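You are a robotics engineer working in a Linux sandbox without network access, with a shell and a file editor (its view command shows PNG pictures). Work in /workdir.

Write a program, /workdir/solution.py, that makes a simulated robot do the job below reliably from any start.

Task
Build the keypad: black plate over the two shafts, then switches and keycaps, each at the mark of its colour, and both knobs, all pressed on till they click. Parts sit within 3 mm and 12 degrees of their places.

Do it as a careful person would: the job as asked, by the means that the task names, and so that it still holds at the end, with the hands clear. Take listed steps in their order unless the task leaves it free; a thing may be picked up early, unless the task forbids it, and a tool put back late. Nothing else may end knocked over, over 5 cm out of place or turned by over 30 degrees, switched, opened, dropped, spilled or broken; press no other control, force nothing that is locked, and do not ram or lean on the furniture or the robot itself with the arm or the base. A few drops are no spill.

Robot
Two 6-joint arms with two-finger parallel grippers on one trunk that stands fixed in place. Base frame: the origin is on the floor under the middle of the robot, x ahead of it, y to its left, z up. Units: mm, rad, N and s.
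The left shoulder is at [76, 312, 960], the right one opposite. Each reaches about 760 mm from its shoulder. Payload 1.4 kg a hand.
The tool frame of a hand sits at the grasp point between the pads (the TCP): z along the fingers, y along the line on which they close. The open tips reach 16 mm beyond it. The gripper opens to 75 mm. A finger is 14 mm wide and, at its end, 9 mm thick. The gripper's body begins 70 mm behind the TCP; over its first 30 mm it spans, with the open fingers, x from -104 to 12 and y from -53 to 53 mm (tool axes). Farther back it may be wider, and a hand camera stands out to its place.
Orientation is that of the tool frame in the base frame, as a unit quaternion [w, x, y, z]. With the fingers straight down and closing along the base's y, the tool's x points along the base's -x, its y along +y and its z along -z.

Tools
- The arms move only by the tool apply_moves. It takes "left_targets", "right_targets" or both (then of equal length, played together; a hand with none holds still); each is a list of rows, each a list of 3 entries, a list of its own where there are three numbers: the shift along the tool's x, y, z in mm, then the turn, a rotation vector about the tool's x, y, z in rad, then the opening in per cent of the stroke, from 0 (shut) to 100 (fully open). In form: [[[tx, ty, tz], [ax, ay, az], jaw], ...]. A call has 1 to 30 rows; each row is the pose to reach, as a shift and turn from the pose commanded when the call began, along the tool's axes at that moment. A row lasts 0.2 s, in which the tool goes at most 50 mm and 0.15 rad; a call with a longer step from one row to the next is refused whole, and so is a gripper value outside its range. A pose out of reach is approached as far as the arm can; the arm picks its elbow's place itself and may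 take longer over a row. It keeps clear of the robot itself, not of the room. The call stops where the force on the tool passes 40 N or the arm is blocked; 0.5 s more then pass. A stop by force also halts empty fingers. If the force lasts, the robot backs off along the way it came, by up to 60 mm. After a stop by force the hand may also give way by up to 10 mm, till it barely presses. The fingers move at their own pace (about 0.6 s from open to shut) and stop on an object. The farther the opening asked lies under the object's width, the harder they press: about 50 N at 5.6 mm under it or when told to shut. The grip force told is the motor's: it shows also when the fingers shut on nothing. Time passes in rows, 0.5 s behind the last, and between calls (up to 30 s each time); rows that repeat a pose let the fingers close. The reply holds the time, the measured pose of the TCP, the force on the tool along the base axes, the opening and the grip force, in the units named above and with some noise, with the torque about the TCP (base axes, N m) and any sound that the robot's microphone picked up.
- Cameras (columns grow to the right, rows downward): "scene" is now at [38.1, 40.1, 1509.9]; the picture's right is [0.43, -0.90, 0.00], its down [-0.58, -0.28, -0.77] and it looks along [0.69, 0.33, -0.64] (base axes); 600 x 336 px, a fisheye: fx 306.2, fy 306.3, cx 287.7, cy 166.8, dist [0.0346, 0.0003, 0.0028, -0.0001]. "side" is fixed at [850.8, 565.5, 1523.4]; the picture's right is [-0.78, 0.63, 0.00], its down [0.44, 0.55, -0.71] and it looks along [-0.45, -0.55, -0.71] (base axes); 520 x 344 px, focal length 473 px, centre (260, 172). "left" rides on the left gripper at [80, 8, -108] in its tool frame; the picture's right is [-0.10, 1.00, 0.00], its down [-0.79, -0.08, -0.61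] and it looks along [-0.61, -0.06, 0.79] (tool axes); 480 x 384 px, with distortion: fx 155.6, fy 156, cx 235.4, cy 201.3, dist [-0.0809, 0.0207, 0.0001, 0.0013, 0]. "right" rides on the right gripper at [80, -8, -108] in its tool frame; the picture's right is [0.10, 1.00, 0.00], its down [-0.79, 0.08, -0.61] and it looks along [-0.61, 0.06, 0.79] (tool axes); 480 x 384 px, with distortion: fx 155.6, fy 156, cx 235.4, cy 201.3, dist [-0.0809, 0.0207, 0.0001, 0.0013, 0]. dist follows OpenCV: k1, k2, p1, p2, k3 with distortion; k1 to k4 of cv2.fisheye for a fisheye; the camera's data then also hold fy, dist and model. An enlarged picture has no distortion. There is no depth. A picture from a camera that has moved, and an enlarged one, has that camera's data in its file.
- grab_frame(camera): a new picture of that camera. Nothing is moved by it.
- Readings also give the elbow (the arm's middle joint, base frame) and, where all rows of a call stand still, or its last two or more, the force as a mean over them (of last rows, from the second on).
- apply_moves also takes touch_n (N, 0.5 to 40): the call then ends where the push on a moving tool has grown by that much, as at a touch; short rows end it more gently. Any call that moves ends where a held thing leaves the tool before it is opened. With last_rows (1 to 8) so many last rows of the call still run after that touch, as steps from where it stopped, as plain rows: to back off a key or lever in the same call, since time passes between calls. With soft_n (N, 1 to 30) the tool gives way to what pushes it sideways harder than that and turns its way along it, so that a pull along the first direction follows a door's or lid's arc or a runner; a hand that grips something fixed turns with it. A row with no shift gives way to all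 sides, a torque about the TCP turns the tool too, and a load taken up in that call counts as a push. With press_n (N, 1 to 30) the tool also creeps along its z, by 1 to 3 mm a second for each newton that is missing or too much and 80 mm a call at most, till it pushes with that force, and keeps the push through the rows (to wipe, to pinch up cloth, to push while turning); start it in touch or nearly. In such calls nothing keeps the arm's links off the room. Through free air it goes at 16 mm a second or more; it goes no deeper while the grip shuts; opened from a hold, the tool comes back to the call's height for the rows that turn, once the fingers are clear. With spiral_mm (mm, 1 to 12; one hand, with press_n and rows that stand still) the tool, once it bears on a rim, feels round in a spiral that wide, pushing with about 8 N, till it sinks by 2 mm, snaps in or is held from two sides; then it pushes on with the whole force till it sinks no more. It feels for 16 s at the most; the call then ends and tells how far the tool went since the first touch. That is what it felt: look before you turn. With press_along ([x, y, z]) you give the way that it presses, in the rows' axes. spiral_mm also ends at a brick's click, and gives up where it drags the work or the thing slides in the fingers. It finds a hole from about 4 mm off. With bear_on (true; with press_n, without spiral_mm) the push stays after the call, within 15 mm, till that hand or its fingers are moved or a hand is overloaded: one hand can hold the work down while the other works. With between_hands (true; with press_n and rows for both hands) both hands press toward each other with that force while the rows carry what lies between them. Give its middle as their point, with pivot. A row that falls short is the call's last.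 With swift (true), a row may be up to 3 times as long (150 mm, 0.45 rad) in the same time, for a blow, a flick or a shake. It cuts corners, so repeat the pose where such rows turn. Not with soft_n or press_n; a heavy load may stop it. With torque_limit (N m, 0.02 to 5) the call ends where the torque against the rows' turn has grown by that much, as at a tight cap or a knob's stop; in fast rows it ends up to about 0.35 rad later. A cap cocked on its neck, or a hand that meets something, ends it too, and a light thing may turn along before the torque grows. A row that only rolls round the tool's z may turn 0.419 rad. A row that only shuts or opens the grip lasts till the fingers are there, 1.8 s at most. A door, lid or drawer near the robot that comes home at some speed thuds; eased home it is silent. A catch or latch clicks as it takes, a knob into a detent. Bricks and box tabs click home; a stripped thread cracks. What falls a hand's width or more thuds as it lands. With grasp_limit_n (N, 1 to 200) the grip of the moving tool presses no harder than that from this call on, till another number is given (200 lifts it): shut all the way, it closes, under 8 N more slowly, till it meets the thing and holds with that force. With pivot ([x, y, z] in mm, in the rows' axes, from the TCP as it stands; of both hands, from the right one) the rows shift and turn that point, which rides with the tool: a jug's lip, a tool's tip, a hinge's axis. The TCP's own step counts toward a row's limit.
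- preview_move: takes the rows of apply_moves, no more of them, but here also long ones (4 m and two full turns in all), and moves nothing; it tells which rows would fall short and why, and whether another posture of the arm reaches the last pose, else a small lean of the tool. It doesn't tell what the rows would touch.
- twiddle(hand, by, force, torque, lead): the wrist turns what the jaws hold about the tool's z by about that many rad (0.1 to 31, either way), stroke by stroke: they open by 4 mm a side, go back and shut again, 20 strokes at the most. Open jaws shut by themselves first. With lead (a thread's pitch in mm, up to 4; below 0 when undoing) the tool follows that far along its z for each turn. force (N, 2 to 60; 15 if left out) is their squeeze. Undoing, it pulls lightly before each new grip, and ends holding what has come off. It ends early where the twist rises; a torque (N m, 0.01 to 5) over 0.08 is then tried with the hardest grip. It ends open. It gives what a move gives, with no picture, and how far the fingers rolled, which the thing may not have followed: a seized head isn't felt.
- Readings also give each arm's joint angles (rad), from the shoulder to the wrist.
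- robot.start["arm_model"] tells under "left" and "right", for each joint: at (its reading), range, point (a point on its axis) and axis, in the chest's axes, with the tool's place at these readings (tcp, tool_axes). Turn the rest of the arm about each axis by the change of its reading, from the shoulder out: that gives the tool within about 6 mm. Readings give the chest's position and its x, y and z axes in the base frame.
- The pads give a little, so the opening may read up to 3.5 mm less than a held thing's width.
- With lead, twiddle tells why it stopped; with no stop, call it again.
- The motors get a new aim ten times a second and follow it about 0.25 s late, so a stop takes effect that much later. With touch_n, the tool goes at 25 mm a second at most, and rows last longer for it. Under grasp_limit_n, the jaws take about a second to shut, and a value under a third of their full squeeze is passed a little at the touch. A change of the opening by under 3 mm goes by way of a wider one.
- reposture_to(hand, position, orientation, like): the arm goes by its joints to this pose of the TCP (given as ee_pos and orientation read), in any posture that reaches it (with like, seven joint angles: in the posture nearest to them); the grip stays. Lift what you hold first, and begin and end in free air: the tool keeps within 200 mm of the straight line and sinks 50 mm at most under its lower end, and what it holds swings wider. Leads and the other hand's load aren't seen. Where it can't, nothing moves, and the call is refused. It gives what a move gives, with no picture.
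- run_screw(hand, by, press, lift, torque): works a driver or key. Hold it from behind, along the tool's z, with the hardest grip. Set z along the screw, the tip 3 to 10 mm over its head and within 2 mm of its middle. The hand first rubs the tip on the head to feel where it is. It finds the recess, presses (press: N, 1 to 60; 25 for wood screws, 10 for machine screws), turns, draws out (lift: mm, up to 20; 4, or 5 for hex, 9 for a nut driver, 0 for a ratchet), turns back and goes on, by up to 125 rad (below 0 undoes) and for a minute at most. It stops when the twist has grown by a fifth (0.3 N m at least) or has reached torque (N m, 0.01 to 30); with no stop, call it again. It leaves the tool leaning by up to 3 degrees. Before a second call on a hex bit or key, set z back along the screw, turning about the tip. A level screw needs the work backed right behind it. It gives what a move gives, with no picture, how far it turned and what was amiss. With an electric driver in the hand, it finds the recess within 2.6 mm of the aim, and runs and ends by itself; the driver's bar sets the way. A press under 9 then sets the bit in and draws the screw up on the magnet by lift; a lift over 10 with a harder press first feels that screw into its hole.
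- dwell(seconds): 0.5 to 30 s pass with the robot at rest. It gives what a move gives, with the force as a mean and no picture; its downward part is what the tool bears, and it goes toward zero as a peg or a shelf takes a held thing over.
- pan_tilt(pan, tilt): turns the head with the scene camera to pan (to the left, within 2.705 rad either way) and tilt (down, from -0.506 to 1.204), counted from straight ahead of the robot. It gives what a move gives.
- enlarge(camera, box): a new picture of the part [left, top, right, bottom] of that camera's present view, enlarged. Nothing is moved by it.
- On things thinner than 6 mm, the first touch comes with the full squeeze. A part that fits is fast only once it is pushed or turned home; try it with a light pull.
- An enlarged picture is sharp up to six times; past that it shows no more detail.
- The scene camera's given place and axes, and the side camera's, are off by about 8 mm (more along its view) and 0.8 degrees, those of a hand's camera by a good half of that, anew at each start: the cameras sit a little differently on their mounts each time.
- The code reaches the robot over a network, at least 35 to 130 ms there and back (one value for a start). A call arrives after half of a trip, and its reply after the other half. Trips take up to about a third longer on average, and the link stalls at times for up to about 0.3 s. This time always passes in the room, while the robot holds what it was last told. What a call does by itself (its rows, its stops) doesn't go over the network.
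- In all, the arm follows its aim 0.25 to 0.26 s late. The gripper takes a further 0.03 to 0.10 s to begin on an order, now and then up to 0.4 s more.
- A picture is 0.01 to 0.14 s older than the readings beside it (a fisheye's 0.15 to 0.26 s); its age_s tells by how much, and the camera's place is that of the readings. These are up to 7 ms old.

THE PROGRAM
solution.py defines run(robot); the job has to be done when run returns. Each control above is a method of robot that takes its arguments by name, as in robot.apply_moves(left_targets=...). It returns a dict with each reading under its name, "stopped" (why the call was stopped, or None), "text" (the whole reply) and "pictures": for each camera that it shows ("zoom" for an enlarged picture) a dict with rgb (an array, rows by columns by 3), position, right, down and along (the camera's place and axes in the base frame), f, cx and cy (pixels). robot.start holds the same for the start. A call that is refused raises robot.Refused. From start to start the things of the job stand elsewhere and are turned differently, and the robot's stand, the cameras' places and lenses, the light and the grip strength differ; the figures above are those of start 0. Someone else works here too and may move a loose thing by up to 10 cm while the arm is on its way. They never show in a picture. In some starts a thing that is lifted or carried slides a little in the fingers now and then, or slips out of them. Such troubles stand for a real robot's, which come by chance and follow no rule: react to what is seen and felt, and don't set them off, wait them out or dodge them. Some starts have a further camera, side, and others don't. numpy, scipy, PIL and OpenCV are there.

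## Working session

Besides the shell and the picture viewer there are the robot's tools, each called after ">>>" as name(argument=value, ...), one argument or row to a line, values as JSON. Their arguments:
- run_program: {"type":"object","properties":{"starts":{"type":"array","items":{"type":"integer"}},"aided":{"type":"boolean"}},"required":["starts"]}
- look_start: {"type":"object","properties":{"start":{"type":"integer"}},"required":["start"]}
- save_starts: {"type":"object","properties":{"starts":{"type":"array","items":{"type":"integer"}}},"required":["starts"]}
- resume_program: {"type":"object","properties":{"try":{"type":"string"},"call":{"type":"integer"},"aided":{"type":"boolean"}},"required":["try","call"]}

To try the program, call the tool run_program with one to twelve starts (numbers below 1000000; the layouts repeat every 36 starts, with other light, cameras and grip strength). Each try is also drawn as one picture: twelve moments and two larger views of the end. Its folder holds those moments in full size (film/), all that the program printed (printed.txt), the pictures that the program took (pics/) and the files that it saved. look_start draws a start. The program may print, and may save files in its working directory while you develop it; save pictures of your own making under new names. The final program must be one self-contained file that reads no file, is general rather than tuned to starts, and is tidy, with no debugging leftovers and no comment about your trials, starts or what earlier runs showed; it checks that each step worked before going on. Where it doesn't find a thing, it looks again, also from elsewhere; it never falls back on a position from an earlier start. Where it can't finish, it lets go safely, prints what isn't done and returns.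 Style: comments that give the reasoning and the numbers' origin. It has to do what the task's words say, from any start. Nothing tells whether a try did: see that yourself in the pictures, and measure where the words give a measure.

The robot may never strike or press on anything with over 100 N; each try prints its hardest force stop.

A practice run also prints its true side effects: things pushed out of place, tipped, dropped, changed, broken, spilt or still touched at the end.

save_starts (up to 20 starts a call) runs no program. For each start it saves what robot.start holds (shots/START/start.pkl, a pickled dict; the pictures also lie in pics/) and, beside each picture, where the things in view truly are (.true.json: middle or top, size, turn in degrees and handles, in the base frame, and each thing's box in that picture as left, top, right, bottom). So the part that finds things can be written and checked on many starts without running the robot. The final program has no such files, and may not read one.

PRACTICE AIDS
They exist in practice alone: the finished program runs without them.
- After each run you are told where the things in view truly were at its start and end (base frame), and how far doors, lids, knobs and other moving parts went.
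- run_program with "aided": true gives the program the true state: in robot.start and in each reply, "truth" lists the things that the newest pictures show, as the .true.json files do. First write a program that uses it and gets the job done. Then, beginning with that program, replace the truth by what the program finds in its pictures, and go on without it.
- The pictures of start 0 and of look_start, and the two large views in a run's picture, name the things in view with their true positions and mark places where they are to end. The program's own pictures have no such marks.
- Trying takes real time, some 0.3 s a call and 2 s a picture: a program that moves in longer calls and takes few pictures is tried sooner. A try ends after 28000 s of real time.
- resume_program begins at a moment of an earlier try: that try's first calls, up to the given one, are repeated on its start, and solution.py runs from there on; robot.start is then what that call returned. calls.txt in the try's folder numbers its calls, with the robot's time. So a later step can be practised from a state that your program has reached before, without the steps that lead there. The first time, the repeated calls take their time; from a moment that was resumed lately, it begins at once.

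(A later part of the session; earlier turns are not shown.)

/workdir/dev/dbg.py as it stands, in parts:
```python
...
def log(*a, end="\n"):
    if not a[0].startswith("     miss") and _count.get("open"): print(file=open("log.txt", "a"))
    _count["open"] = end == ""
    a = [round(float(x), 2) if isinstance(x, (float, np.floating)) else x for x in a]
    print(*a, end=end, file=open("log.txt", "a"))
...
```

>>> run_program(
  starts=[201,202,205,207,208,211,212,213,214,215,193,199],
  aided=true,
)

```text
start 201: the program ran to its end; ended at 686 s after 481 calls; force stops 0; side effects: none; picture: runs/034_start201/film.png
truly, at the start (base frame, mm): keypad case middle [473.0, 10.0, 778.0], turned -137.0 degrees; black switch plate middle [373.0, 119.0, 774.0], turned -128.0 degrees; red key switch middle [473.0, 124.0, 771.0], turned 25.0 degrees; yellow key switch middle [486.0, 183.0, 771.0], turned 146.0 degrees; green key switch middle [538.0, 188.0, 771.0], turned -92.0 degrees; blue key switch middle [451.0, 228.0, 771.0], turned -125.0 degrees; red keycap middle [232.0, -13.0, 765.0], turned 13.0 degrees; yellow keycap middle [317.0, -71.0, 765.0], turned 130.0 degrees; green keycap middle [276.0, -148.0, 765.0], turned -24.0 degrees; blue keycap middle [260.0, -229.0, 765.0], turned 168.0 degrees; silver knob middle [393.0, -149.0, 768.0], turned 86.0 degrees; silver knob middle [341.0, -225.0, 768.0], turned -146.0 degrees; power bank middle [520.0, -209.0, 772.0], turned -135.0 degrees; folded glasses middle [529.0, -76.0, 781.0], turned -131.0 degrees; charging cord middle [464.0, -345.0, 762.0]; plate rest middle [373.0, 119.0, 766.0], turned -128.0 degrees
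truly, at the end (base frame, mm): keypad case middle [473.0, 10.0, 778.0], turned -137.0 degrees; black switch plate middle [478.0, 5.0, 782.0], turned -137.0 degrees; red key switch middle [509.0, 34.0, 788.0], turned -47.0 degrees; yellow key switch middle [488.0, 14.0, 788.0], turned 133.0 degrees; green key switch middle [468.0, -5.0, 788.0], turned -47.0 degrees; blue key switch middle [448.0, -24.0, 788.0], turned 43.0 degrees; red keycap middle [509.0, 34.0, 800.0], turned -46.0 degrees; yellow keycap middle [488.0, 14.0, 800.0], turned 43.0 degrees; green keycap middle [468.0, -5.0, 800.0], turned -46.0 degrees; blue keycap middle [448.0, -24.0, 800.0], turned 134.0 degrees; silver knob middle [423.0, -47.0, 793.0], turned 8.0 degrees; silver knob middle [534.0, 57.0, 793.0], turned -101.0 degrees; green stylus middle [-11.0, -555.0, 830.0], turned -135.0 degrees; round holder middle [-11.0, -555.0, 780.0], turned -135.0 degrees; trackpad middle [197.0, -771.0, 768.0], slid to -0.0 (shut 0.0, open 1.0); fn key middle [309.0, -734.0, 771.0], slid to -0.0 (shut 0.0, open 1.0)
truly, parts that move: trackpad slides from 0 (shut) to 1 (open) mm: -0 at the start, -0 to -0 on the way, -0 at the end; left ctrl key slides from 0 (shut) to 1 (open) mm: -0 at the start, -0 to -0 on the way, -0 at the end; fn key slides from 0 (shut) to 1 (open) mm: -0 at the start, -0 to -0 on the way, -0 at the end
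The keypad is built.

start 202: the program ran to its end; ended at 1005 s after 581 calls; force stops 0; side effects: none; picture: runs/034_start202/film.png
truly, at the start (base frame, mm): keypad case middle [519.0, 65.0, 778.0], turned -99.0 degrees; black switch plate middle [398.0, 64.0, 774.0], turned -113.0 degrees; red key switch middle [479.0, 222.0, 771.0], turned -135.0 degrees; yellow key switch middle [562.0, 192.0, 771.0], turned 75.0 degrees; green key switch middle [420.0, 196.0, 771.0], turned -96.0 degrees; blue key switch middle [520.0, 245.0, 771.0], turned -73.0 degrees; red keycap middle [370.0, -135.0, 765.0], turned 128.0 degrees; yellow keycap middle [386.0, -56.0, 765.0], turned -61.0 degrees; green keycap middle [483.0, -148.0, 765.0], turned -101.0 degrees; blue keycap middle [442.0, -202.0, 765.0], turned -128.0 degrees; silver knob middle [593.0, -89.0, 768.0], turned 128.0 degrees; silver knob middle [530.0, -200.0, 768.0], turned 155.0 degrees; green stylus middle [585.0, -650.0, 830.0], turned -90.0 degrees; round holder middle [585.0, -650.0, 780.0], turned -90.0 degrees
truly, at the end (base frame, mm): keypad case middle [519.0, 66.0, 778.0], turned -100.0 degrees; black switch plate middle [526.0, 64.0, 782.0], turned -100.0 degrees; red key switch middle [533.0, 106.0, 788.0], turned 171.0 degrees; yellow key switch middle [528.0, 78.0, 788.0], turned -10.0 degrees; green key switch middle [523.0, 51.0, 788.0], turned 170.0 degrees; blue key switch middle [519.0, 23.0, 788.0], turned 170.0 degrees; red keycap middle [533.0, 106.0, 800.0], turned 80.0 degrees; yellow keycap middle [528.0, 78.0, 800.0], turned -11.0 degrees; green keycap middle [523.0, 51.0, 800.0], turned 169.0 degrees; blue keycap middle [519.0, 23.0, 800.0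], turned 170.0 degrees; silver knob middle [513.0, -10.0, 793.0], turned 154.0 degrees; silver knob middle [538.0, 139.0, 793.0], turned 122.0 degrees
The keypad is built.

start 205: the program ran to its end; ended at 994 s after 566 calls; force stops 0; side effects: none; picture: runs/034_start205/film.png
truly, at the start (base frame, mm): keypad case middle [527.0, 52.0, 778.0], turned -79.0 degrees; black switch plate middle [407.0, 93.0, 774.0], turned -93.0 degrees; red key switch middle [565.0, 256.0, 771.0], turned -106.0 degrees; yellow key switch middle [475.0, 193.0, 771.0], turned 69.0 degrees; green key switch middle [351.0, 86.0, 771.0], turned 52.0 degrees; blue key switch middle [468.0, 243.0, 771.0], turned -121.0 degrees; red keycap middle [375.0, -101.0, 765.0], turned -111.0 degrees; yellow keycap middle [416.0, -38.0, 765.0], turned -63.0 degrees; green keycap middle [442.0, -160.0, 765.0], turned -76.0 degrees; blue keycap middle [601.0, -184.0, 765.0], turned -167.0 degrees; silver knob middle [645.0, -40.0, 768.0], turned -150.0 degrees; silver knob middle [593.0, -104.0, 768.0], turned 69.0 degrees; plate rest middle [407.0, 93.0, 766.0], turned -93.0 degrees
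truly, at the end (base frame, mm): keypad case middle [527.0, 52.0, 778.0], turned -80.0 degrees; black switch plate middle [534.0, 53.0, 782.0], turned -80.0 degrees; red key switch middle [526.0, 95.0, 788.0], turned -80.0 degrees; yellow key switch middle [532.0, 67.0, 788.0], turned -79.0 degrees; green key switch middle [537.0, 40.0, 788.0], turned 10.0 degrees; blue key switch middle [542.0, 12.0, 788.0], turned -169.0 degrees; red keycap middle [526.0, 95.0, 800.0], turned -79.0 degrees; yellow keycap middle [532.0, 67.0, 800.0], turned -169.0 degrees; green keycap middle [537.0, 40.0, 800.0], turned -169.0 degrees; blue keycap middle [542.0, 12.0, 800.0], turned -168.0 degrees; silver knob middle [548.0, -21.0, 793.0], turned -100.0 degrees; silver knob middle [520.0, 128.0, 793.0], turned -35.0 degrees
Setback: the green keycap was lost from sight.
The keypad is built.

start 207: the program ran to its end; ended at 830 s after 547 calls; force stops 0; side effects: none; picture: runs/034_start207/film.png
truly, at the start (base frame, mm): keypad case middle [541.0, 63.0, 778.0], turned -86.0 degrees; black switch plate middle [387.0, 119.0, 774.0], turned -79.0 degrees; red key switch middle [577.0, 215.0, 771.0], turned -10.0 degrees; yellow key switch middle [497.0, 256.0, 771.0], turned 60.0 degrees; green key switch middle [468.0, 175.0, 771.0], turned -146.0 degrees; blue key switch middle [448.0, 242.0, 771.0], turned -13.0 degrees; red keycap middle [370.0, -17.0, 765.0], turned 73.0 degrees; yellow keycap middle [458.0, -27.0, 765.0], turned 178.0 degrees; green keycap middle [440.0, -98.0, 765.0], turned -154.0 degrees; blue keycap middle [417.0, -162.0, 765.0], turned -170.0 degrees; silver knob middle [573.0, -89.0, 768.0], turned -84.0 degrees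; silver knob middle [562.0, -146.0, 768.0], turned -76.0 degrees; green stylus middle [585.0, -650.0, 830.0], turned -90.0 degrees; round holder middle [585.0, -650.0, 780.0], turned -90.0 degrees; plate rest middle [387.0, 119.0, 766.0], turned -79.0 degrees
truly, at the end (base frame, mm): keypad case middle [541.0, 64.0, 778.0], turned -86.0 degrees; black switch plate middle [548.0, 64.0, 782.0], turned -86.0 degrees; red key switch middle [545.0, 106.0, 788.0], turned 4.0 degrees; yellow key switch middle [547.0, 78.0, 788.0], turned 5.0 degrees; green key switch middle [549.0, 50.0, 788.0], turned -176.0 degrees; blue key switch middle [551.0, 22.0, 788.0], turned 94.0 degrees; red keycap middle [545.0, 106.0, 800.0], turned 94.0 degrees; yellow keycap middle [547.0, 78.0, 800.0], turned -175.0 degrees; green keycap middle [549.0, 50.0, 800.0], turned -176.0 degrees; blue keycap middle [551.0, 22.0, 800.0], turned -176.0 degrees; silver knob middle [554.0, -12.0, 793.0], turned -45.0 degrees; silver knob middle [543.0, 140.0, 793.0], turned -111.0 degrees
The keypad is built.

start 208: the program ran to its end; ended at 913 s after 592 calls; force stops 0; side effects: none; picture: runs/034_start208/film.png
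truly, at the start (base frame, mm): keypad case middle [504.0, -97.0, 778.0], turned -120.0 degrees; black switch plate middle [339.0, -101.0, 774.0], turned -144.0 degrees; red key switch middle [500.0, 60.0, 771.0], turned -74.0 degrees; yellow key switch middle [644.0, 19.0, 771.0], turned -166.0 degrees; green key switch middle [416.0, 27.0, 771.0], turned 67.0 degrees; blue key switch middle [540.0, 107.0, 771.0], turned -33.0 degrees; red keycap middle [277.0, -57.0, 765.0], turned -76.0 degrees; yellow keycap middle [374.0, -275.0, 765.0], turned -19.0 degrees; green keycap middle [264.0, -312.0, 765.0], turned -118.0 degrees; blue keycap middle [421.0, -255.0, 765.0], turned -57.0 degrees; silver knob middle [383.0, -164.0, 768.0], turned -71.0 degrees; silver knob middle [332.0, -323.0, 768.0], turned 167.0 degrees; plate rest middle [339.0, -101.0, 766.0], turned -144.0 degrees; folded glasses middle [564.0, -182.0, 781.0], turned -131.0 degrees; power bank middle [555.0, -315.0, 772.0], turned -135.0 degrees; charging cord middle [500.0, -451.0, 762.0]
truly, at the end (base frame, mm): keypad case middle [504.0, -97.0, 778.0], turned -120.0 degrees; black switch plate middle [510.0, -100.0, 782.0], turned -120.0 degrees; red key switch middle [531.0, -64.0, 788.0], turned -31.0 degrees; yellow key switch middle [517.0, -88.0, 788.0], turned 151.0 degrees; green key switch middle [503.0, -112.0, 788.0], turned 150.0 degrees; blue key switch middle [489.0, -137.0, 788.0], turned -31.0 degrees; red keycap middle [531.0, -64.0, 800.0], turned -120.0 degrees; yellow keycap middle [517.0, -88.0, 800.0], turned 60.0 degrees; green keycap middle [503.0, -112.0, 800.0], turned -120.0 degrees; blue keycap middle [489.0, -137.0, 800.0], turned 60.0 degrees; silver knob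 middle [472.0, -166.0, 793.0], turned -139.0 degrees; silver knob middle [549.0, -35.0, 793.0], turned 111.0 degrees; green stylus middle [25.0, -661.0, 830.0], turned -135.0 degrees; round holder middle [25.0, -661.0, 780.0], turned -135.0 degrees; trackpad middle [233.0, -877.0, 768.0], slid to -0.0 (shut 0.0, open 1.0); left ctrl key middle [360.0, -822.0, 771.0], slid to -0.0 (shut 0.0, open 1.0)
truly, parts that move: trackpad slides from 0 (shut) to 1 (open) mm: -0 at the start, -0 to -0 on the way, -0 at the end; left ctrl key slides from 0 (shut) to 1 (open) mm: -0 at the start, -0 to -0 on the way, -0 at the end
Setback: the red switch was lost from sight.
The keypad is built.

start 211: the program ran to its end; ended at 874 s after 537 calls; force stops 0; side effects: none; picture: runs/034_start211/film.png
truly, at the start (base frame, mm): keypad case middle [508.0, -119.0, 778.0], turned -137.0 degrees; black switch plate middle [427.0, -46.0, 774.0], turned -138.0 degrees; red key switch middle [628.0, 5.0, 771.0], turned -144.0 degrees; yellow key switch middle [641.0, 74.0, 771.0], turned -55.0 degrees; green key switch middle [604.0, 58.0, 771.0], turned 40.0 degrees; blue key switch middle [489.0, 84.0, 771.0], turned 113.0 degrees; red keycap middle [392.0, 8.0, 765.0], turned 85.0 degrees; yellow keycap middle [377.0, -210.0, 765.0], turned 76.0 degrees; green keycap middle [296.0, -143.0, 765.0], turned -11.0 degrees; blue keycap middle [316.0, -328.0, 765.0], turned 162.0 degrees; silver knob middle [500.0, -260.0, 768.0], turned 60.0 degrees; silver knob middle [335.0, -267.0, 768.0], turned 47.0 degrees; plate rest middle [427.0, -46.0, 766.0], turned -138.0 degrees; folded glasses middle [600.0, -147.0, 781.0], turned -131.0 degrees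; power bank middle [590.0, -279.0, 772.0], turned -135.0 degrees; charging cord middle [535.0, -416.0, 762.0]
truly, at the end (base frame, mm): keypad case middle [508.0, -118.0, 778.0], turned -137.0 degrees; black switch plate middle [513.0, -124.0, 782.0], turned -137.0 degrees; red key switch middle [544.0, -95.0, 788.0], turned -137.0 degrees; yellow key switch middle [523.0, -114.0, 788.0], turned -46.0 degrees; green key switch middle [503.0, -133.0, 788.0], turned 43.0 degrees; blue key switch middle [482.0, -152.0, 788.0], turned 133.0 degrees; red keycap middle [544.0, -95.0, 800.0], turned 134.0 degrees; yellow keycap middle [523.0, -114.0, 800.0], turned 134.0 degrees; green keycap middle [503.0, -133.0, 800.0], turned 44.0 degrees; blue keycap middle [482.0, -152.0, 800.0], turned -46.0 degrees; silver knob middle [458.0, -175.0, 793.0], turned 173.0 degrees; silver knob middle [569.0, -72.0, 793.0], turned 155.0 degrees; green stylus middle [60.0, -626.0, 830.0], turned -135.0 degrees; round holder middle [60.0, -626.0, 780.0], turned -135.0 degrees; trackpad middle [268.0, -842.0, 768.0], slid to -0.0 (shut 0.0, open 1.0); left ctrl key middle [395.0, -787.0, 771.0], slid to -0.0 (shut 0.0, open 1.0)
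truly, parts that move: fn key slides from 0 (shut) to 1 (open) mm: -0 at the start, -0 to -0 on the way, -0 at the end; left ctrl key slides from 0 (shut) to 1 (open) mm: -0 at the start, -0 to -0 on the way, -0 at the end; trackpad slides from 0 (shut) to 1 (open) mm: -0 at the start, -0 to -0 on the way, -0 at the end
Setback: the right arm stopped: stopped in row 5 (right hand): the held thing left the tool; the commanded pose is now the measured one.
The keypad is built.

start 212: the program ran to its end; ended at 788 s after 512 calls; force stops 0; side effects: none; picture: runs/034_start212/film.png
truly, at the start (base frame, mm): keypad case middle [515.0, -63.0, 778.0], turned 36.0 degrees; black switch plate middle [400.0, 15.0, 774.0], turned -136.0 degrees; red key switch middle [594.0, 95.0, 771.0], turned 163.0 degrees; yellow key switch middle [533.0, 59.0, 771.0], turned 25.0 degrees; green key switch middle [626.0, 48.0, 771.0], turned -17.0 degrees; blue key switch middle [605.0, 140.0, 771.0], turned 114.0 degrees; red keycap middle [302.0, -137.0, 765.0], turned 103.0 degrees; yellow keycap middle [357.0, -103.0, 765.0], turned -97.0 degrees; green keycap middle [408.0, -175.0, 765.0], turned -138.0 degrees; blue keycap middle [343.0, -315.0, 765.0], turned -126.0 degrees; silver knob middle [346.0, -192.0, 768.0], turned 153.0 degrees; silver knob middle [326.0, -252.0, 768.0], turned -163.0 degrees; plate rest middle [400.0, 15.0, 766.0], turned -136.0 degrees; folded glasses middle [600.0, -147.0, 781.0], turned -131.0 degrees; power bank middle [590.0, -279.0, 772.0], turned -135.0 degrees; charging cord middle [535.0, -416.0, 762.0]
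truly, at the end (base frame, mm): keypad case middle [515.0, -64.0, 778.0], turned 36.0 degrees; black switch plate middle [511.0, -58.0, 782.0], turned -144.0 degrees; red key switch middle [477.0, -82.0, 788.0], turned 126.0 degrees; yellow key switch middle [500.0, -66.0, 788.0], turned 36.0 degrees; green key switch middle [522.0, -50.0, 788.0], turned -54.0 degrees; blue key switch middle [545.0, -34.0, 788.0], turned 36.0 degrees; red keycap middle [477.0, -82.0, 800.0], turned 126.0 degrees; yellow keycap middle [500.0, -66.0, 800.0], turned -55.0 degrees; green keycap middle [522.0, -50.0, 800.0], turned -55.0 degrees; blue keycap middle [545.0, -34.0, 800.0], turned -54.0 degrees; silver knob middle [573.0, -14.0, 793.0], turned -91.0 degrees; silver knob middle [449.0, -102.0, 793.0], turned 173.0 degrees; green stylus middle [60.0, -626.0, 830.0], turned -135.0 degrees; round holder middle [60.0, -626.0, 780.0], turned -135.0 degrees; trackpad middle [268.0, -842.0, 768.0], slid to -0.0 (shut 0.0, open 1.0); left ctrl key middle [395.0, -787.0, 771.0], slid to -0.0 (shut 0.0, open 1.0)
truly, parts that move: trackpad slides from 0 (shut) to 1 (open) mm: -0 at the start, -0 to -0 on the way, -0 at the end; left ctrl key slides from 0 (shut) to 1 (open) mm: -0 at the start, -0 to -0 on the way, -0 at the end; fn key slides from 0 (shut) to 1 (open) mm: -0 at the start, -0 to -0 on the way, -0 at the end
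The keypad is built.

start 213: the program ran to its end; ended at 1132 s after 735 calls; force stops 0; side effects: none; picture: runs/034_start213/film.png
truly, at the start (base frame, mm): keypad case middle [446.0, -8.0, 778.0], turned -92.0 degrees; black switch plate middle [339.0, -37.0, 774.0], turned -92.0 degrees; red key switch middle [514.0, 151.0, 771.0], turned -110.0 degrees; yellow key switch middle [492.0, 199.0, 771.0], turned -85.0 degrees; green key switch middle [415.0, 125.0, 771.0], turned 51.0 degrees; blue key switch middle [315.0, 87.0, 771.0], turned -39.0 degrees; red keycap middle [322.0, -224.0, 765.0], turned -10.0 degrees; yellow keycap middle [412.0, -180.0, 765.0], turned -57.0 degrees; green keycap middle [314.0, -169.0, 765.0], turned -4.0 degrees; blue keycap middle [356.0, -300.0, 765.0], turned 151.0 degrees; silver knob middle [538.0, -153.0, 768.0], turned 161.0 degrees; silver knob middle [444.0, -230.0, 768.0], turned -62.0 degrees; plate rest middle [339.0, -37.0, 766.0], turned -92.0 degrees; folded glasses middle [578.0, 20.0, 781.0], turned -86.0 degrees
truly, at the end (base frame, mm): keypad case middle [448.0, -7.0, 778.0], turned -92.0 degrees; black switch plate middle [455.0, -7.0, 782.0], turned -92.0 degrees; red key switch middle [456.0, 35.0, 788.0], turned -3.0 degrees; yellow key switch middle [455.0, 7.0, 788.0], turned -92.0 degrees; green key switch middle [455.0, -21.0, 788.0], turned -92.0 degrees; blue key switch middle [454.0, -49.0, 788.0], turned -1.0 degrees; red keycap middle [456.0, 35.0, 800.0], turned 177.0 degrees; yellow keycap middle [455.0, 7.0, 800.0], turned 87.0 degrees; green keycap middle [455.0, -21.0, 800.0], turned 88.0 degrees; blue keycap middle [454.0, -49.0, 800.0], turned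 -92.0 degrees; silver knob middle [452.0, -83.0, 793.0], turned 67.0 degrees; silver knob middle [458.0, 69.0, 793.0], turned 89.0 degrees
Setback: the red keycap does not go on.
The keypad is built.

start 214: the program ran to its end; ended at 617 s after 463 calls; force stops 0; side effects: none; picture: runs/034_start214/film.png
truly, at the start (base frame, mm): keypad case middle [382.0, 433.0, 778.0], turned -82.0 degrees; black switch plate middle [221.0, 381.0, 774.0], turned -89.0 degrees; red key switch middle [378.0, 597.0, 771.0], turned -66.0 degrees; yellow key switch middle [289.0, 495.0, 771.0], turned 98.0 degrees; green key switch middle [306.0, 592.0, 771.0], turned -100.0 degrees; blue key switch middle [213.0, 574.0, 771.0], turned -95.0 degrees; red keycap middle [293.0, 245.0, 765.0], turned -121.0 degrees; yellow keycap middle [418.0, 241.0, 765.0], turned -129.0 degrees; green keycap middle [341.0, 221.0, 765.0], turned -58.0 degrees; blue keycap middle [226.0, 125.0, 765.0], turned -71.0 degrees; silver knob middle [372.0, 267.0, 768.0], turned -137.0 degrees; silver knob middle [458.0, 131.0, 768.0], turned -115.0 degrees; plate rest middle [221.0, 381.0, 766.0], turned -89.0 degrees; folded glasses middle [478.0, 420.0, 781.0], turned -86.0 degrees; power bank middle [565.0, 320.0, 772.0], turned -90.0 degrees; green stylus middle [435.0, -300.0, 830.0], turned -90.0 degrees
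truly, at the end (base frame, mm): keypad case middle [382.0, 433.0, 778.0], turned -82.0 degrees; black switch plate middle [389.0, 434.0, 782.0], turned 98.0 degrees; red key switch middle [383.0, 475.0, 788.0], turned -172.0 degrees; yellow key switch middle [387.0, 448.0, 788.0], turned 98.0 degrees; green key switch middle [391.0, 420.0, 788.0], turned 98.0 degrees; blue key switch middle [395.0, 392.0, 788.0], turned 98.0 degrees; red keycap middle [383.0, 475.0, 800.0], turned -83.0 degrees; yellow keycap middle [387.0, 448.0, 800.0], turned -82.0 degrees; green keycap middle [391.0, 420.0, 800.0], turned 7.0 degrees; blue keycap middle [395.0, 392.0, 800.0], turned -82.0 degrees; silver knob middle [378.0, 509.0, 793.0], turned -154.0 degrees; silver knob middle [400.0, 359.0, 793.0], turned -86.0 degrees; plate rest middle [221.0, 381.0, 766.0], turned -89.0 degrees
The keypad is built.

start 215: the program ran to its end; ended at 596 s after 443 calls; force stops 0; side effects: none; picture: runs/034_start215/film.png
truly, at the start (base frame, mm): keypad case middle [374.0, 209.0, 778.0], turned -86.0 degrees; black switch plate middle [249.0, 192.0, 774.0], turned -89.0 degrees; red key switch middle [385.0, 367.0, 771.0], turned -11.0 degrees; yellow key switch middle [316.0, 374.0, 771.0], turned -87.0 degrees; green key switch middle [324.0, 340.0, 771.0], turned 22.0 degrees; blue key switch middle [213.0, 364.0, 771.0], turned -47.0 degrees; red keycap middle [211.0, 0.0, 765.0], turned -102.0 degrees; yellow keycap middle [438.0, 33.0, 765.0], turned -86.0 degrees; green keycap middle [304.0, 36.0, 765.0], turned -109.0 degrees; blue keycap middle [416.0, -30.0, 765.0], turned -112.0 degrees; silver knob middle [467.0, 105.0, 768.0], turned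 -105.0 degrees; silver knob middle [495.0, 0.0, 768.0], turned -148.0 degrees; green stylus middle [435.0, -500.0, 830.0], turned -90.0 degrees; round holder middle [435.0, -500.0, 780.0], turned -90.0 degrees; plate rest middle [249.0, 192.0, 766.0], turned -89.0 degrees; folded glasses middle [478.0, 220.0, 781.0], turned -86.0 degrees
truly, at the end (base frame, mm): keypad case middle [375.0, 209.0, 778.0], turned -86.0 degrees; black switch plate middle [382.0, 209.0, 782.0], turned 94.0 degrees; red key switch middle [379.0, 251.0, 788.0], turned 4.0 degrees; yellow key switch middle [381.0, 223.0, 788.0], turned -176.0 degrees; green key switch middle [383.0, 195.0, 788.0], turned -86.0 degrees; blue key switch middle [385.0, 167.0, 788.0], turned -176.0 degrees; red keycap middle [379.0, 251.0, 800.0], turned 3.0 degrees; yellow keycap middle [381.0, 223.0, 800.0], turned 3.0 degrees; green keycap middle [383.0, 195.0, 800.0], turned -87.0 degrees; blue keycap middle [385.0, 167.0, 800.0], turned -85.0 degrees; silver knob middle [377.0, 285.0, 793.0], turned -46.0 degrees; silver knob middle [387.0, 133.0, 793.0], turned 158.0 degrees; green stylus middle [435.0, -500.0, 830.0], turned -90.0 degrees; round holder middle [435.0, -500.0, 780.0], turned -90.0 degrees
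Setback: the red switch was lost from sight.
The keypad is built.

start 193: the program ran to its end; ended at 684 s after 525 calls; force stops 0; side effects: none; picture: runs/034_start193/film.png
truly, at the start (base frame, mm): keypad case middle [335.0, 414.0, 778.0], turned -82.0 degrees; black switch plate middle [219.0, 406.0, 774.0], turned -87.0 degrees; red key switch middle [222.0, 575.0, 771.0], turned -94.0 degrees; yellow key switch middle [198.0, 628.0, 771.0], turned -19.0 degrees; green key switch middle [156.0, 441.0, 771.0], turned -54.0 degrees; blue key switch middle [209.0, 537.0, 771.0], turned -151.0 degrees; red keycap middle [287.0, 159.0, 765.0], turned 31.0 degrees; yellow keycap middle [284.0, 233.0, 765.0], turned 160.0 degrees; green keycap middle [196.0, 243.0, 765.0], turned -11.0 degrees; blue keycap middle [342.0, 201.0, 765.0], turned 165.0 degrees; silver knob middle [384.0, 260.0, 768.0], turned 25.0 degrees; silver knob middle [245.0, 113.0, 768.0], turned 18.0 degrees; plate rest middle [219.0, 406.0, 766.0], turned -87.0 degrees; folded glasses middle [428.0, 420.0, 781.0], turned -86.0 degrees; power bank middle [515.0, 320.0, 772.0], turned -90.0 degrees; green stylus middle [385.0, -300.0, 830.0], turned -90.0 degrees
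truly, at the end (base frame, mm): keypad case middle [335.0, 414.0, 778.0], turned -82.0 degrees; black switch plate middle [342.0, 415.0, 782.0], turned 98.0 degrees; red key switch middle [337.0, 457.0, 788.0], turned -172.0 degrees; yellow key switch middle [340.0, 429.0, 788.0], turned 7.0 degrees; green key switch middle [344.0, 401.0, 788.0], turned 98.0 degrees; blue key switch middle [348.0, 374.0, 788.0], turned -172.0 degrees; red keycap middle [337.0, 457.0, 800.0], turned 97.0 degrees; yellow keycap middle [340.0, 429.0, 800.0], turned -174.0 degrees; green keycap middle [344.0, 401.0, 800.0], turned -83.0 degrees; blue keycap middle [348.0, 374.0, 800.0], turned -172.0 degrees; silver knob middle [352.0, 340.0, 793.0], turned -43.0 degrees; silver knob middle [332.0, 491.0, 793.0], turned -93.0 degrees; plate rest middle [217.0, 406.0, 766.0], turned -88.0 degrees; folded glasses middle [428.0, 420.0, 781.0], turned -86.0 degrees; green stylus middle [385.0, -300.0, 830.0], turned -90.0 degrees; glasses case middle [480.0, 600.0, 780.0], turned -80.0 degrees
The keypad is built.

start 199: the program ran to its end; ended at 831 s after 517 calls; force stops 0; side effects: none; picture: runs/034_start199/film.png
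truly, at the start (base frame, mm): keypad case middle [534.0, -37.0, 778.0], turned -129.0 degrees; black switch plate middle [449.0, 36.0, 774.0], turned -129.0 degrees; red key switch middle [610.0, 101.0, 771.0], turned 21.0 degrees; yellow key switch middle [720.0, 73.0, 771.0], turned 74.0 degrees; green key switch middle [539.0, 160.0, 771.0], turned 119.0 degrees; blue key switch middle [572.0, 124.0, 771.0], turned -179.0 degrees; red keycap middle [371.0, -158.0, 765.0], turned -163.0 degrees; yellow keycap middle [414.0, -143.0, 765.0], turned 97.0 degrees; green keycap middle [389.0, -105.0, 765.0], turned -123.0 degrees; blue keycap middle [434.0, -218.0, 765.0], turned 123.0 degrees; silver knob middle [515.0, -200.0, 768.0], turned -58.0 degrees; silver knob middle [347.0, -209.0, 768.0], turned 146.0 degrees; plate rest middle [449.0, 36.0, 766.0], turned -129.0 degrees; charging cord middle [571.0, -381.0, 762.0]; power bank middle [626.0, -244.0, 772.0], turned -135.0 degrees; folded glasses middle [635.0, -112.0, 781.0], turned -131.0 degrees
truly, at the end (base frame, mm): keypad case middle [534.0, -37.0, 778.0], turned -129.0 degrees; black switch plate middle [540.0, -41.0, 782.0], turned -129.0 degrees; red key switch middle [566.0, -9.0, 788.0], turned -39.0 degrees; yellow key switch middle [549.0, -30.0, 788.0], turned 51.0 degrees; green key switch middle [531.0, -52.0, 788.0], turned 51.0 degrees; blue key switch middle [513.0, -74.0, 788.0], turned 141.0 degrees; red keycap middle [566.0, -9.0, 800.0], turned -129.0 degrees; yellow keycap middle [549.0, -30.0, 800.0], turned 142.0 degrees; green keycap middle [531.0, -52.0, 800.0], turned -40.0 degrees; blue keycap middle [513.0, -74.0, 800.0], turned -129.0 degrees; silver knob middle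 [492.0, -100.0, 793.0], turned -126.0 degrees; silver knob middle [588.0, 18.0, 793.0], turned -166.0 degrees; green stylus middle [95.0, -590.0, 830.0], turned -135.0 degrees; round holder middle [95.0, -590.0, 780.0], turned -135.0 degrees; trackpad middle [303.0, -807.0, 768.0], slid to -0.0 (shut 0.0, open 1.0); space bar middle [366.0, -828.0, 771.0], slid to -0.0 (shut 0.0, open 1.0)
truly, parts that move: trackpad slides from 0 (shut) to 1 (open) mm: -0 at the start, -0 to -0 on the way, -0 at the end; fn key slides from 0 (shut) to 1 (open) mm: -0 at the start, -0 to -0 on the way, -0 at the end; left alt key slides from 0 (shut) to 1 (open) mm: -0 at the start, -0 to -0 on the way, -0 at the end; space bar slides from 0 (shut) to 1 (open) mm: -0 at the start, -0 to -0 on the way, -0 at the end
The keypad is built.
```

```bash
cd /workdir; awk '/^plan red keycap/{f=1} f' runs/034_start213/log.txt | grep -E "SETBACK|^plan|spot|felt|slid|TOUCH|ON|CHECK|heard|part red|held0|bias" | sed -E 's/ +miss.*//' | cut -c1-150 | head -75
```

```text
plan red keycap right 22.0 1.14 seat 0.99 [-42.    0.   14.5] [  0.   0. 180.] -3.08 0.0
spot red keycap [ 323.97 -227.68  757.57] [ -0.91   0.69 170.5 ] off [-1.91  0.57 -2.29] [0.97] 0.0 96  T[322, -224, 765]t0
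part red keycap [ 321.25 -226.87  760.21] [ 0.11 -0.31 -8.74] moved [ 1.53  0.81 -2.94] [ 0.14 -0.29  0.76] 0.58 97 
  felt 761.58 seen 757.57 bench 763.14
part red keycap [ 319.01 -227.11  761.35] [-0.08  0.47 -9.3 ] moved [-1.85  0.07 -0.23] [-0.12  0.46  0.19] 0.63 98 
part red keycap [ 320.16 -227.63  761.41] [ 0.18  0.14 -9.33] moved [-0.64 -0.25 -0.17] [0.17 0.16 0.16] 0.53 99 
held0 [ 2.08  0.   17.46] [   0.   -158.      0.01]
part red keycap [454.72  35.36 817.28] [-1.02  1.49 89.12] moved [ 0.01 -0.15 -0.6 ] [0.23 2.   0.37] 0.7 101 
  TOUCH red keycap [ 1.28 -2.39  5.28] [-0.7  -0.83 -0.02]
  TOUCH red keycap [-2.03 -0.13  2.77] [-0.36 -0.47 -0.16]
  TOUCH red keycap [-2.09 -0.22  2.68] [-0.43 -0.42 -0.18]
  TOUCH red keycap [2.91 0.41 5.28] [-0.82 -0.83 -0.12]
part red keycap [453.02  33.13 814.18] [ 0.22 -0.   88.58] moved [-0.1  -0.18 -0.52] [0.26 1.92 0.55] 0.62 111 
  TOUCH red keycap [ 0.9  -1.37  5.2 ] [-0.55 -0.5  -0.06]
  TOUCH red keycap [-2.01 -0.48  2.73] [-0.61  0.03 -0.09]
  TOUCH red keycap [-2.   -0.51  2.69] [-0.51 -0.12 -0.25]
  TOUCH red keycap [2.43 0.65 5.26] [-0.66 -0.36 -0.21]
part red keycap [451.15  32.74 810.76] [-0.14  0.81 88.58] moved [ 0.21 -0.12 -0.53] [0.18 2.08 0.32] 0.62 121 
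  TOUCH red keycap [-3.02 -0.95  2.57] [ 0.16  0.26 -0.4 ]
  TOUCH red keycap [ 2.83 -2.36  5.32] [-0.61 -0.55 -0.35]
  TOUCH red keycap [1.14 1.08 5.13] [-0.54 -0.41 -0.02]
  TOUCH red keycap [0.8  1.16 5.14] [-0.41 -0.32  0.02]
part red keycap [452.5   34.02 809.85] [-0.07  0.4  88.54] moved [ 0.64  0.36 -0.57] [-0.02  2.09  0.19] 0.69 131 
  TOUCH red keycap [-0.85 -0.5   2.51] [ 0.05 -0.28  0.08]
  TOUCH red keycap [-0.56 -0.86  2.41] [-0.12 -0.26  0.14]
  TOUCH red keycap [-0.53 -0.8   2.48] [-0.02 -0.34  0.08]
  TOUCH red keycap [-0.46 -0.4   2.45] [-0.27 -0.26  0.01]
part red keycap [455.66  33.62 812.98] [ 0.11  0.37 88.65] moved [ 0.5   0.2  -0.57] [0.03 2.18 0.27] 0.67 139 
  TOUCH red keycap [ 1.91 -1.63  5.22] [-0.71 -0.6   0.05]
  TOUCH red keycap [-0.17  0.46  5.1 ] [-0.63 -0.37 -0.07]
  TOUCH red keycap [ 0.33 -0.6   5.18] [-0.89 -0.56  0.05]
  TOUCH red keycap [-0.82  0.6   5.07] [-0.78 -0.22 -0.03]
part red keycap [454.24  34.53 812.46] [-0.09  0.44 88.61] moved [ 0.49 -0.14 -0.49] [0.22 2.05 0.4 ] 0.59 149 
  TOUCH red keycap [ 0.44 -1.02  2.49] [-0.07 -0.35 -0.07]
  TOUCH red keycap [ 0.27 -0.71  2.52] [-0.07 -0.42  0.05]
  TOUCH red keycap [ 0.19 -0.71  2.53] [-0.24 -0.5  -0.12]
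  TOUCH red keycap [ 0.24 -0.77  2.52] [-0.38 -0.53 -0.07]
SETBACK the red keycap does not go on
plan yellow keycap right 22.0 2.34 seat 2.19 [-14.    0.   14.5] [  0.   0. 180.] -3.08 0.0
spot yellow keycap [ 413.25 -186.38  757.61] [  0.2    0.59 123.76] off [-1.27 -3.51 -5.29] [0.95] 0.0 158  T[412, -180, 765]t0
  felt 761.47 seen 757.61 bench 763.14
held0 [ 3.94 -0.   16.62] [  -0.01 -158.01   -0.05]
  TOUCH yellow keycap [-0.28 -0.34  1.45] [-0.08 -0.54 -0.13]
  call right 10 at [453.63   0.93 814.59] F [ 2.4  2.1 10.8] 17.0 t=658.9 {'heard': 'snap'}
  ON2 yellow keycap [-0.2  -0.03  0.28] [-0.21 -0.65 -0.16] True
  CHECK yellow keycap [0.58 0.15 0.8 ] [-0.69 -0.71 -0.14] 0.93 False 0 T[455, 6, 800]t0
plan green keycap right 15.0 0.82 seat 0.81 [14.   0.  14.5] [  0.   0. 180.] -2.05 0.0
spot green keycap [ 315.41 -174.02  757.71] [ -1.61  -0.03 175.75] off [-0.56 -1.48 -3.81] [0.91] 0.0 171  T[314, -169, 765]t0
  felt 761.42 seen 757.71 bench 763.14
held0 [ 2.68 -0.   17.64] [  -0.01 -164.95   -0.05]
  TOUCH green keycap [-0.65 -0.15  2.23] [-0.12 -0.14 -0.21]
  TOUCH green keycap [-1.01  0.05  2.29] [-0.14 -0.27 -0.21]
  TOUCH green keycap [-1.13  0.16  2.36] [ 0.05 -0.1  -0.37]
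  TOUCH green keycap [ 2.49 -3.71  4.98] [-0.59 -0.58 -0.4 ]
  TOUCH green keycap [ 2.05 -1.13  4.82] [-0.44 -0.56  0.04]
  TOUCH green keycap [-1.3  -0.29  2.28] [-0.02 -0.16 -0.08]
  TOUCH green keycap [-1.15 -0.03  2.28] [-0.08 -0.31 -0.14]
  TOUCH green keycap [-0.86 -0.11  2.23] [-0.05 -0.04 -0.13]
  TOUCH green keycap [1.55 0.19 5.03] [-0.26 -0.34 -0.2 ]
  TOUCH green keycap [1.66 0.59 4.95] [-0.4  -0.48 -0.22]
  TOUCH green keycap [1.41 0.79 4.94] [-0.55 -0.61 -0.23]
  TOUCH green keycap [ 0.13 -0.15  5.01] [-0.29 -0.53 -0.09]
  TOUCH green keycap [ 0.   -0.18  2.5 ] [-0.2   0.07  0.01]
  TOUCH green keycap [-0.27 -0.12  2.42] [-0.18  0.15 -0.27]
  TOUCH green keycap [-0.22 -0.42  2.51] [-0.23  0.04 -0.26]
  TOUCH green keycap [-0.25 -0.41  2.37] [-0.26  0.05 -0.27]
  TOUCH green keycap [ 2.   -1.55  5.1 ] [-0.68 -0.63 -0.12]
  TOUCH green keycap [1.04 0.32 5.01] [-0.8  -0.81 -0.11]
  TOUCH green keycap [0.57 0.66 4.94] [-0.77 -0.8  -0.12]
  TOUCH green keycap [0.11 0.63 4.95] [-0.72 -0.83 -0.11]
  TOUCH green keycap [ 1.34 -0.14  2.04] [ 0.09 -0.49 -0.22]
  call right 9 at [454.16 -28.76 815.78] F [ 2.2  1.2 12.2] 17.1 t=807.4 {'heard': 'snap'}
  ON2 green keycap [-1.01 -0.02  1.06] [ 0.37 -0.35 -0.2 ] True
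  CHECK green keycap [0.78 0.07 0.98] [-0.26  1.32 -0.03] 0.87 False 0 T[454, -21, 800]t0
plan blue keycap right 15.0 4.61 seat 1.06 [42.   0.  14.5] [  0.   0. 180.] -2.05 0.0
```

```bash
cd /workdir && for r in 033_start187 034_start205 034_start208 034_start215 033_start197 034_start211; do echo == $r; grep -E "SETBACK|^spot|^part|^plan" runs/$r/log.txt | grep -B2 -A3 SETBACK | cut -c1-190 | grep -v "^plan"; done
```

```text
== 033_start187
spot blue keycap [ 561.97 -204.91  755.42] [ 0.6  -0.89 20.3 ] off [-0.05  0.   -4.31] [0.82] 0.0 147  T[559, -206, 765]t0
part blue keycap [ 564.19 -204.67  760.61] [-0.03  0.01 21.94] moved [ 5.71 -0.15  1.  ] [-0.03  0.02  1.64] 0.02 148 
SETBACK the blue keycap was lost from sight
spot blue keycap [ 649.15 -178.63  757.02] [ 0.46 -0.94 17.49] off [-1.15 -0.68 -2.51] [0.82] 0.0 150  T[647, -180, 765]t0
part blue keycap [ 649.79 -180.23  756.91] [ 0.05  0.5  17.16] moved [ 2.64 -1.51 -2.7 ] [ 0.12  0.48 -0.33] 0.82 151 
== 034_start205
spot green keycap [ 442.56 -166.31  762.18] [ -0.61   1.18 103.67] off [ 1.16 -6.62  1.29] [0.87] 0.0 127  T[442, -160, 765]t0
part green keycap [ 440.23 -167.42  761.72] [ -0.09  -0.21 -72.35] moved [ 0.33 -2.52 -0.29] [ 0.06 -0.2   3.98] 0.29 128 
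SETBACK the green keycap was lost from sight
spot blue keycap [ 600.59 -182.5   759.93] [ 0.49 -0.46 12.22] off [ 1.68  0.55 -1.79] [0.79] 0.0 130  T[601, -184, 765]t0
part blue keycap [ 602.49 -180.96  758.84] [ 0.12  0.34 11.58] moved [ 4.02  1.17 -3.17] [ 0.15  0.33 -0.64] 0.76 131 
== 034_start208
spot red switch [499.89  61.57 758.11] [-0.21  0.26 14.95] off [-1.66  0.72 -0.88] [0.97] 0.0 31  T[500, 60, 771]t0
part red switch [500.59  60.55 758.56] [ 0.01  0.01 15.48] moved [ 0.42 -1.17  0.45] [0.01 0.   0.53] 0.02 32 
SETBACK the red switch was lost from sight
spot yellow switch [646.97  19.56 761.23] [ 0.36  0.03 13.83] off [0.85 0.81 2.76] [0.99] 0.0 45  T[644, 19, 771]t0
== 034_start215
spot red switch [383.92 369.4  759.09] [ 0.2   0.05 79.53] off [-0.73  3.16  0.12] [0.99] 0.0 28  T[385, 367, 771]t0
part red switch [381.77 368.99 758.1 ] [-0.02 -0.01 85.45] moved [-0.79  2.04 -0.99] [-0.02  0.    5.92] 0.05 29 
SETBACK the red switch was lost from sight
spot yellow switch [314.46 374.24 759.91] [ 0.14  0.17 92.99] off [-0.59  1.67  1.17] [0.99] 0.0 31  T[316, 374, 771]t0
part yellow switch [314.25 375.67 759.61] [ 0.24 -0.02 93.35] moved [ 1.44  0.13 -0.31] [ 0.13 -0.17  0.35] 1.0 32 
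== 033_start197
part plate [338.22 -33.29 774.57] [ -0.01  -0.06 -82.36] moved [ 0.32 -0.1  -0.51] [ 0.02 -0.05  0.03] 0.94 11 
part plate [338.14 -33.29 774.05] [ -0.03  -0.16 -82.27] moved [ 0.31 -0.18 -1.02] [ 0.08 -0.13  0.13] 0.88 12 
SETBACK the left arm stopped: stopped in row 1 (left hand): the held thing left the tool; the commanded pose is now the measured one
spot plate [334.62 -27.95 774.59] [ 0.16  1.05 97.01] off [-1.45  0.92 -0.98] [0.96, 0.1, 0.96] 0.0 23  T[332, -24, 774]t0
== 034_start211
part plate [425.24 -46.45 773.46] [-0.13  0.35 42.05] moved [-0.65 -0.3  -1.39] [ 0.    0.37 -0.01] 0.95 10 
part plate [425.8  -45.37 774.36] [-0.1   0.19 42.06] moved [ 0.49  0.13 -0.49] [-0.02  0.2   0.  ] 0.92 11 
SETBACK the right arm stopped: stopped in row 5 (right hand): the held thing left the tool; the commanded pose is now the measured one
spot plate [420.22 -50.78 774.88] [ 0.14  0.58 39.04] off [-1.68  0.33  2.55] [0.58, 0.94] 0.0 13  T[421, -51, 774]t0
part plate [420.26 -50.89 774.68] [-0.14  0.27 38.91] moved [-0.04 -0.11 -0.2 ] [-0.04  0.29 -0.14] 0.9 14 
```

```bash
cd /workdir && cat > dev/t39.py <<'EOF'
import glob,re,numpy as np,sys
kind=sys.argv[1]; seqs=[]
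for f in sorted(glob.glob('runs/03*/log.txt')):
    cur=[]
    for l in open(f):
        if l.startswith('held0'):
            if cur: seqs.append((f[5:-8],cur))
            cur=[]
        m=re.match(r'  (TOUCH|ON2?) (?:\w+ )?'+kind+r' \[([^\]]*)\] \[([^\]]*)\]\s*(\w*)',l)
        if m:
            v=list(map(float,m[2].split())); cur.append((m[1]+m[4][:1],np.hypot(*v[:2]),v[2]))
        if l.startswith('  bias') and cur: cur.append(('bias',0,0))
    if cur: seqs.append((f[5:-8],cur))
IN=[];OUT=[]
for r,s in seqs:
    T=[i for i,x in enumerate(s) if x[0]=='TOUCH']
    for i in T:
        nxt=[x[0] for x in s[i+1:i+3]]
        (IN if nxt[:1]==['ON2T'] or nxt==['ON2F','ON2T'] else OUT).append(s[i][1:]+(r,nxt==['ON2F','ON2F']))
print(len(seqs),'in',len(IN),'out',len(OUT))
e=np.arange(-2,float(sys.argv[2]),.5)
print('z  ',*['%4.1f'%x for x in e[:-1]])
for n,A in(('in ',IN),('out',[o for o in OUT if o[2]!='034_start213']),('prs',[o for o in OUT if o[3]])): print(n,*['%4d'%c for c in np.histogram([a[1] for a in A],e)[0]])
print('in xy',np.percentile([a[0] for a in IN],[50,90,97,100]).round(1))
print('mid',[(round(float(o[0]),1),o[1],o[2][1:3]+o[2][9:]) for o in OUT if o[1]<float(sys.argv[3]) and o[2]!='034_start213'])
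print('touch counts',np.bincount([sum(x[0]=='TOUCH' for x in s) for r,s in seqs]))
EOF
python3 dev/t39.py keycap 7 3.3; python3 dev/t39.py switch 9 5; python3 dev/t39.py knob 14 9 | grep -v "^z\|^in \|^out\|^prs"
```

```text
155 in 148 out 127
z   -2.0 -1.5 -1.0 -0.5  0.0  0.5  1.0  1.5  2.0  2.5  3.0  3.5  4.0  4.5  5.0  5.5  6.0
in     0    0    0    1    5   36   63   34    9    0    0    0    0    0    0    0    0
out    0    0    0    0    0    0    0    0   29   12    8    7    5    8   14    0    0
prs    0    0    0    0    0    0    0    0    0    0    0    0    0    0    0    0    0
in xy [0.5 1.1 1.3 2.1]
mid [(0.7, 2.36, '3096'), (1.3, 2.38, '31116'), (1.3, 2.27, '31116'), (1.2, 2.27, '31116'), (1.6, 2.44, '31116'), (1.6, 2.45, '31116'), (2.8, 2.43, '31116'), (0.8, 2.21, '31121'), (0.6, 2.17, '31121'), (1.0, 2.43, '31123'), (1.0, 2.49, '31123'), (1.0, 2.44, '31123'), (1.4, 2.63, '31123'), (1.3, 2.51, '31123'), (1.4, 2.55, '31123'), (3.0, 2.71, '31123'), (0.5, 2.59, '31123'), (0.5, 2.64, '31123'), (0.8, 2.35, '31138'), (0.8, 2.25, '31138'), (0.8, 2.25, '31138'), (1.0, 2.46, '31138'), (1.0, 2.44, '31138'), (1.0, 2.4, '31138'), (1.8, 2.16, '31138'), (1.8, 2.17, '31138'), (1.8, 2.23, '31138'), (0.7, 2.75, '31138'), (0.5, 2.72, '31138'), (0.1, 2.72, '31138'), (0.1, 2.59, '31138'), (1.4, 2.27, '31138'), (1.4, 2.21, '31138'), (2.6, 2.92, '33183'), (1.7, 2.79, '33183'), (4.0, 3.21, '33184'), (0.5, 2.17, '34193'), (0.6, 2.27, '34193'), (0.5, 2.16, '34193'), (0.3, 2.25, '34193'), (1.3, 2.38, '34193'), (1.2, 2.41, '34193'), (4.3, 3.24, '34211')]
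touch counts [  3 124  20   1   1   0   0   0   0   1   0   0   0   1   1   0   0   0
   0   0   0   1   0   1   1]
156 in 27 out 141
z   -2.0 -1.5 -1.0 -0.5  0.0  0.5  1.0  1.5  2.0  2.5  3.0  3.5  4.0  4.5  5.0  5.5  6.0  6.5  7.0  7.5  8.0
in     0    0    2    2   11   11    0    0    0    1    0    0    0    0    0    0    0    0    0    0    0
out    0    0    3    7   12    6    0    0    1    0    0    0    3    7   21   34   43    1    0    0    0
prs    0    0    4    7   12    6    0    0    1    0    0    0    0    0    0    0    0    0    0    0    0
in xy [0.4 0.8 1.  1.7]
mid [(0.8, -0.96, '3045'), (0.9, -0.33, '3065'), (0.5, 0.33, '3072'), (0.3, 0.39, '3072'), (1.2, 4.54, '3096'), (0.3, 0.97, '31109'), (0.4, 0.44, '31109'), (0.2, 0.12, '31116'), (0.7, -0.29, '31118'), (0.2, 0.18, '31121'), (1.2, 4.84, '31122'), (0.1, 0.43, '31123'), (0.7, 0.15, '31131'), (1.3, 4.69, '331105'), (0.6, -0.13, '331105'), (0.1, 0.59, '331105'), (0.1, 0.34, '331105'), (0.6, 0.02, '33183'), (0.9, -0.84, '33184'), (0.3, -0.29, '33184'), (0.4, 0.92, '33185'), (0.4, 0.28, '33186'), (0.2, -0.02, '33186'), (3.6, 4.64, '33187'), (1.0, 4.1, '33187'), (0.8, 4.41, '33187'), (0.6, 4.32, '33187'), (0.5, 4.84, '33200'), (1.0, -0.28, '34199'), (0.3, 0.01, '34201'), (0.3, 2.23, '34205'), (0.2, 4.8, '34205'), (1.0, -0.62, '34207'), (0.7, 0.22, '34207'), (0.1, 0.8, '34208'), (0.3, 0.59, '34208'), (0.5, 0.8, '34212'), (0.4, -0.02, '34214'), (0.6, 4.67, '34214')]
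touch counts [62 50 29 12  0  1  1  0  0  0  0  0  0  1]
78 in 9 out 109
mid [(2.0, 5.93, '3065')]
touch counts [27 27 10  6  2  3  1  0  0  0  0  1  0  1]
```

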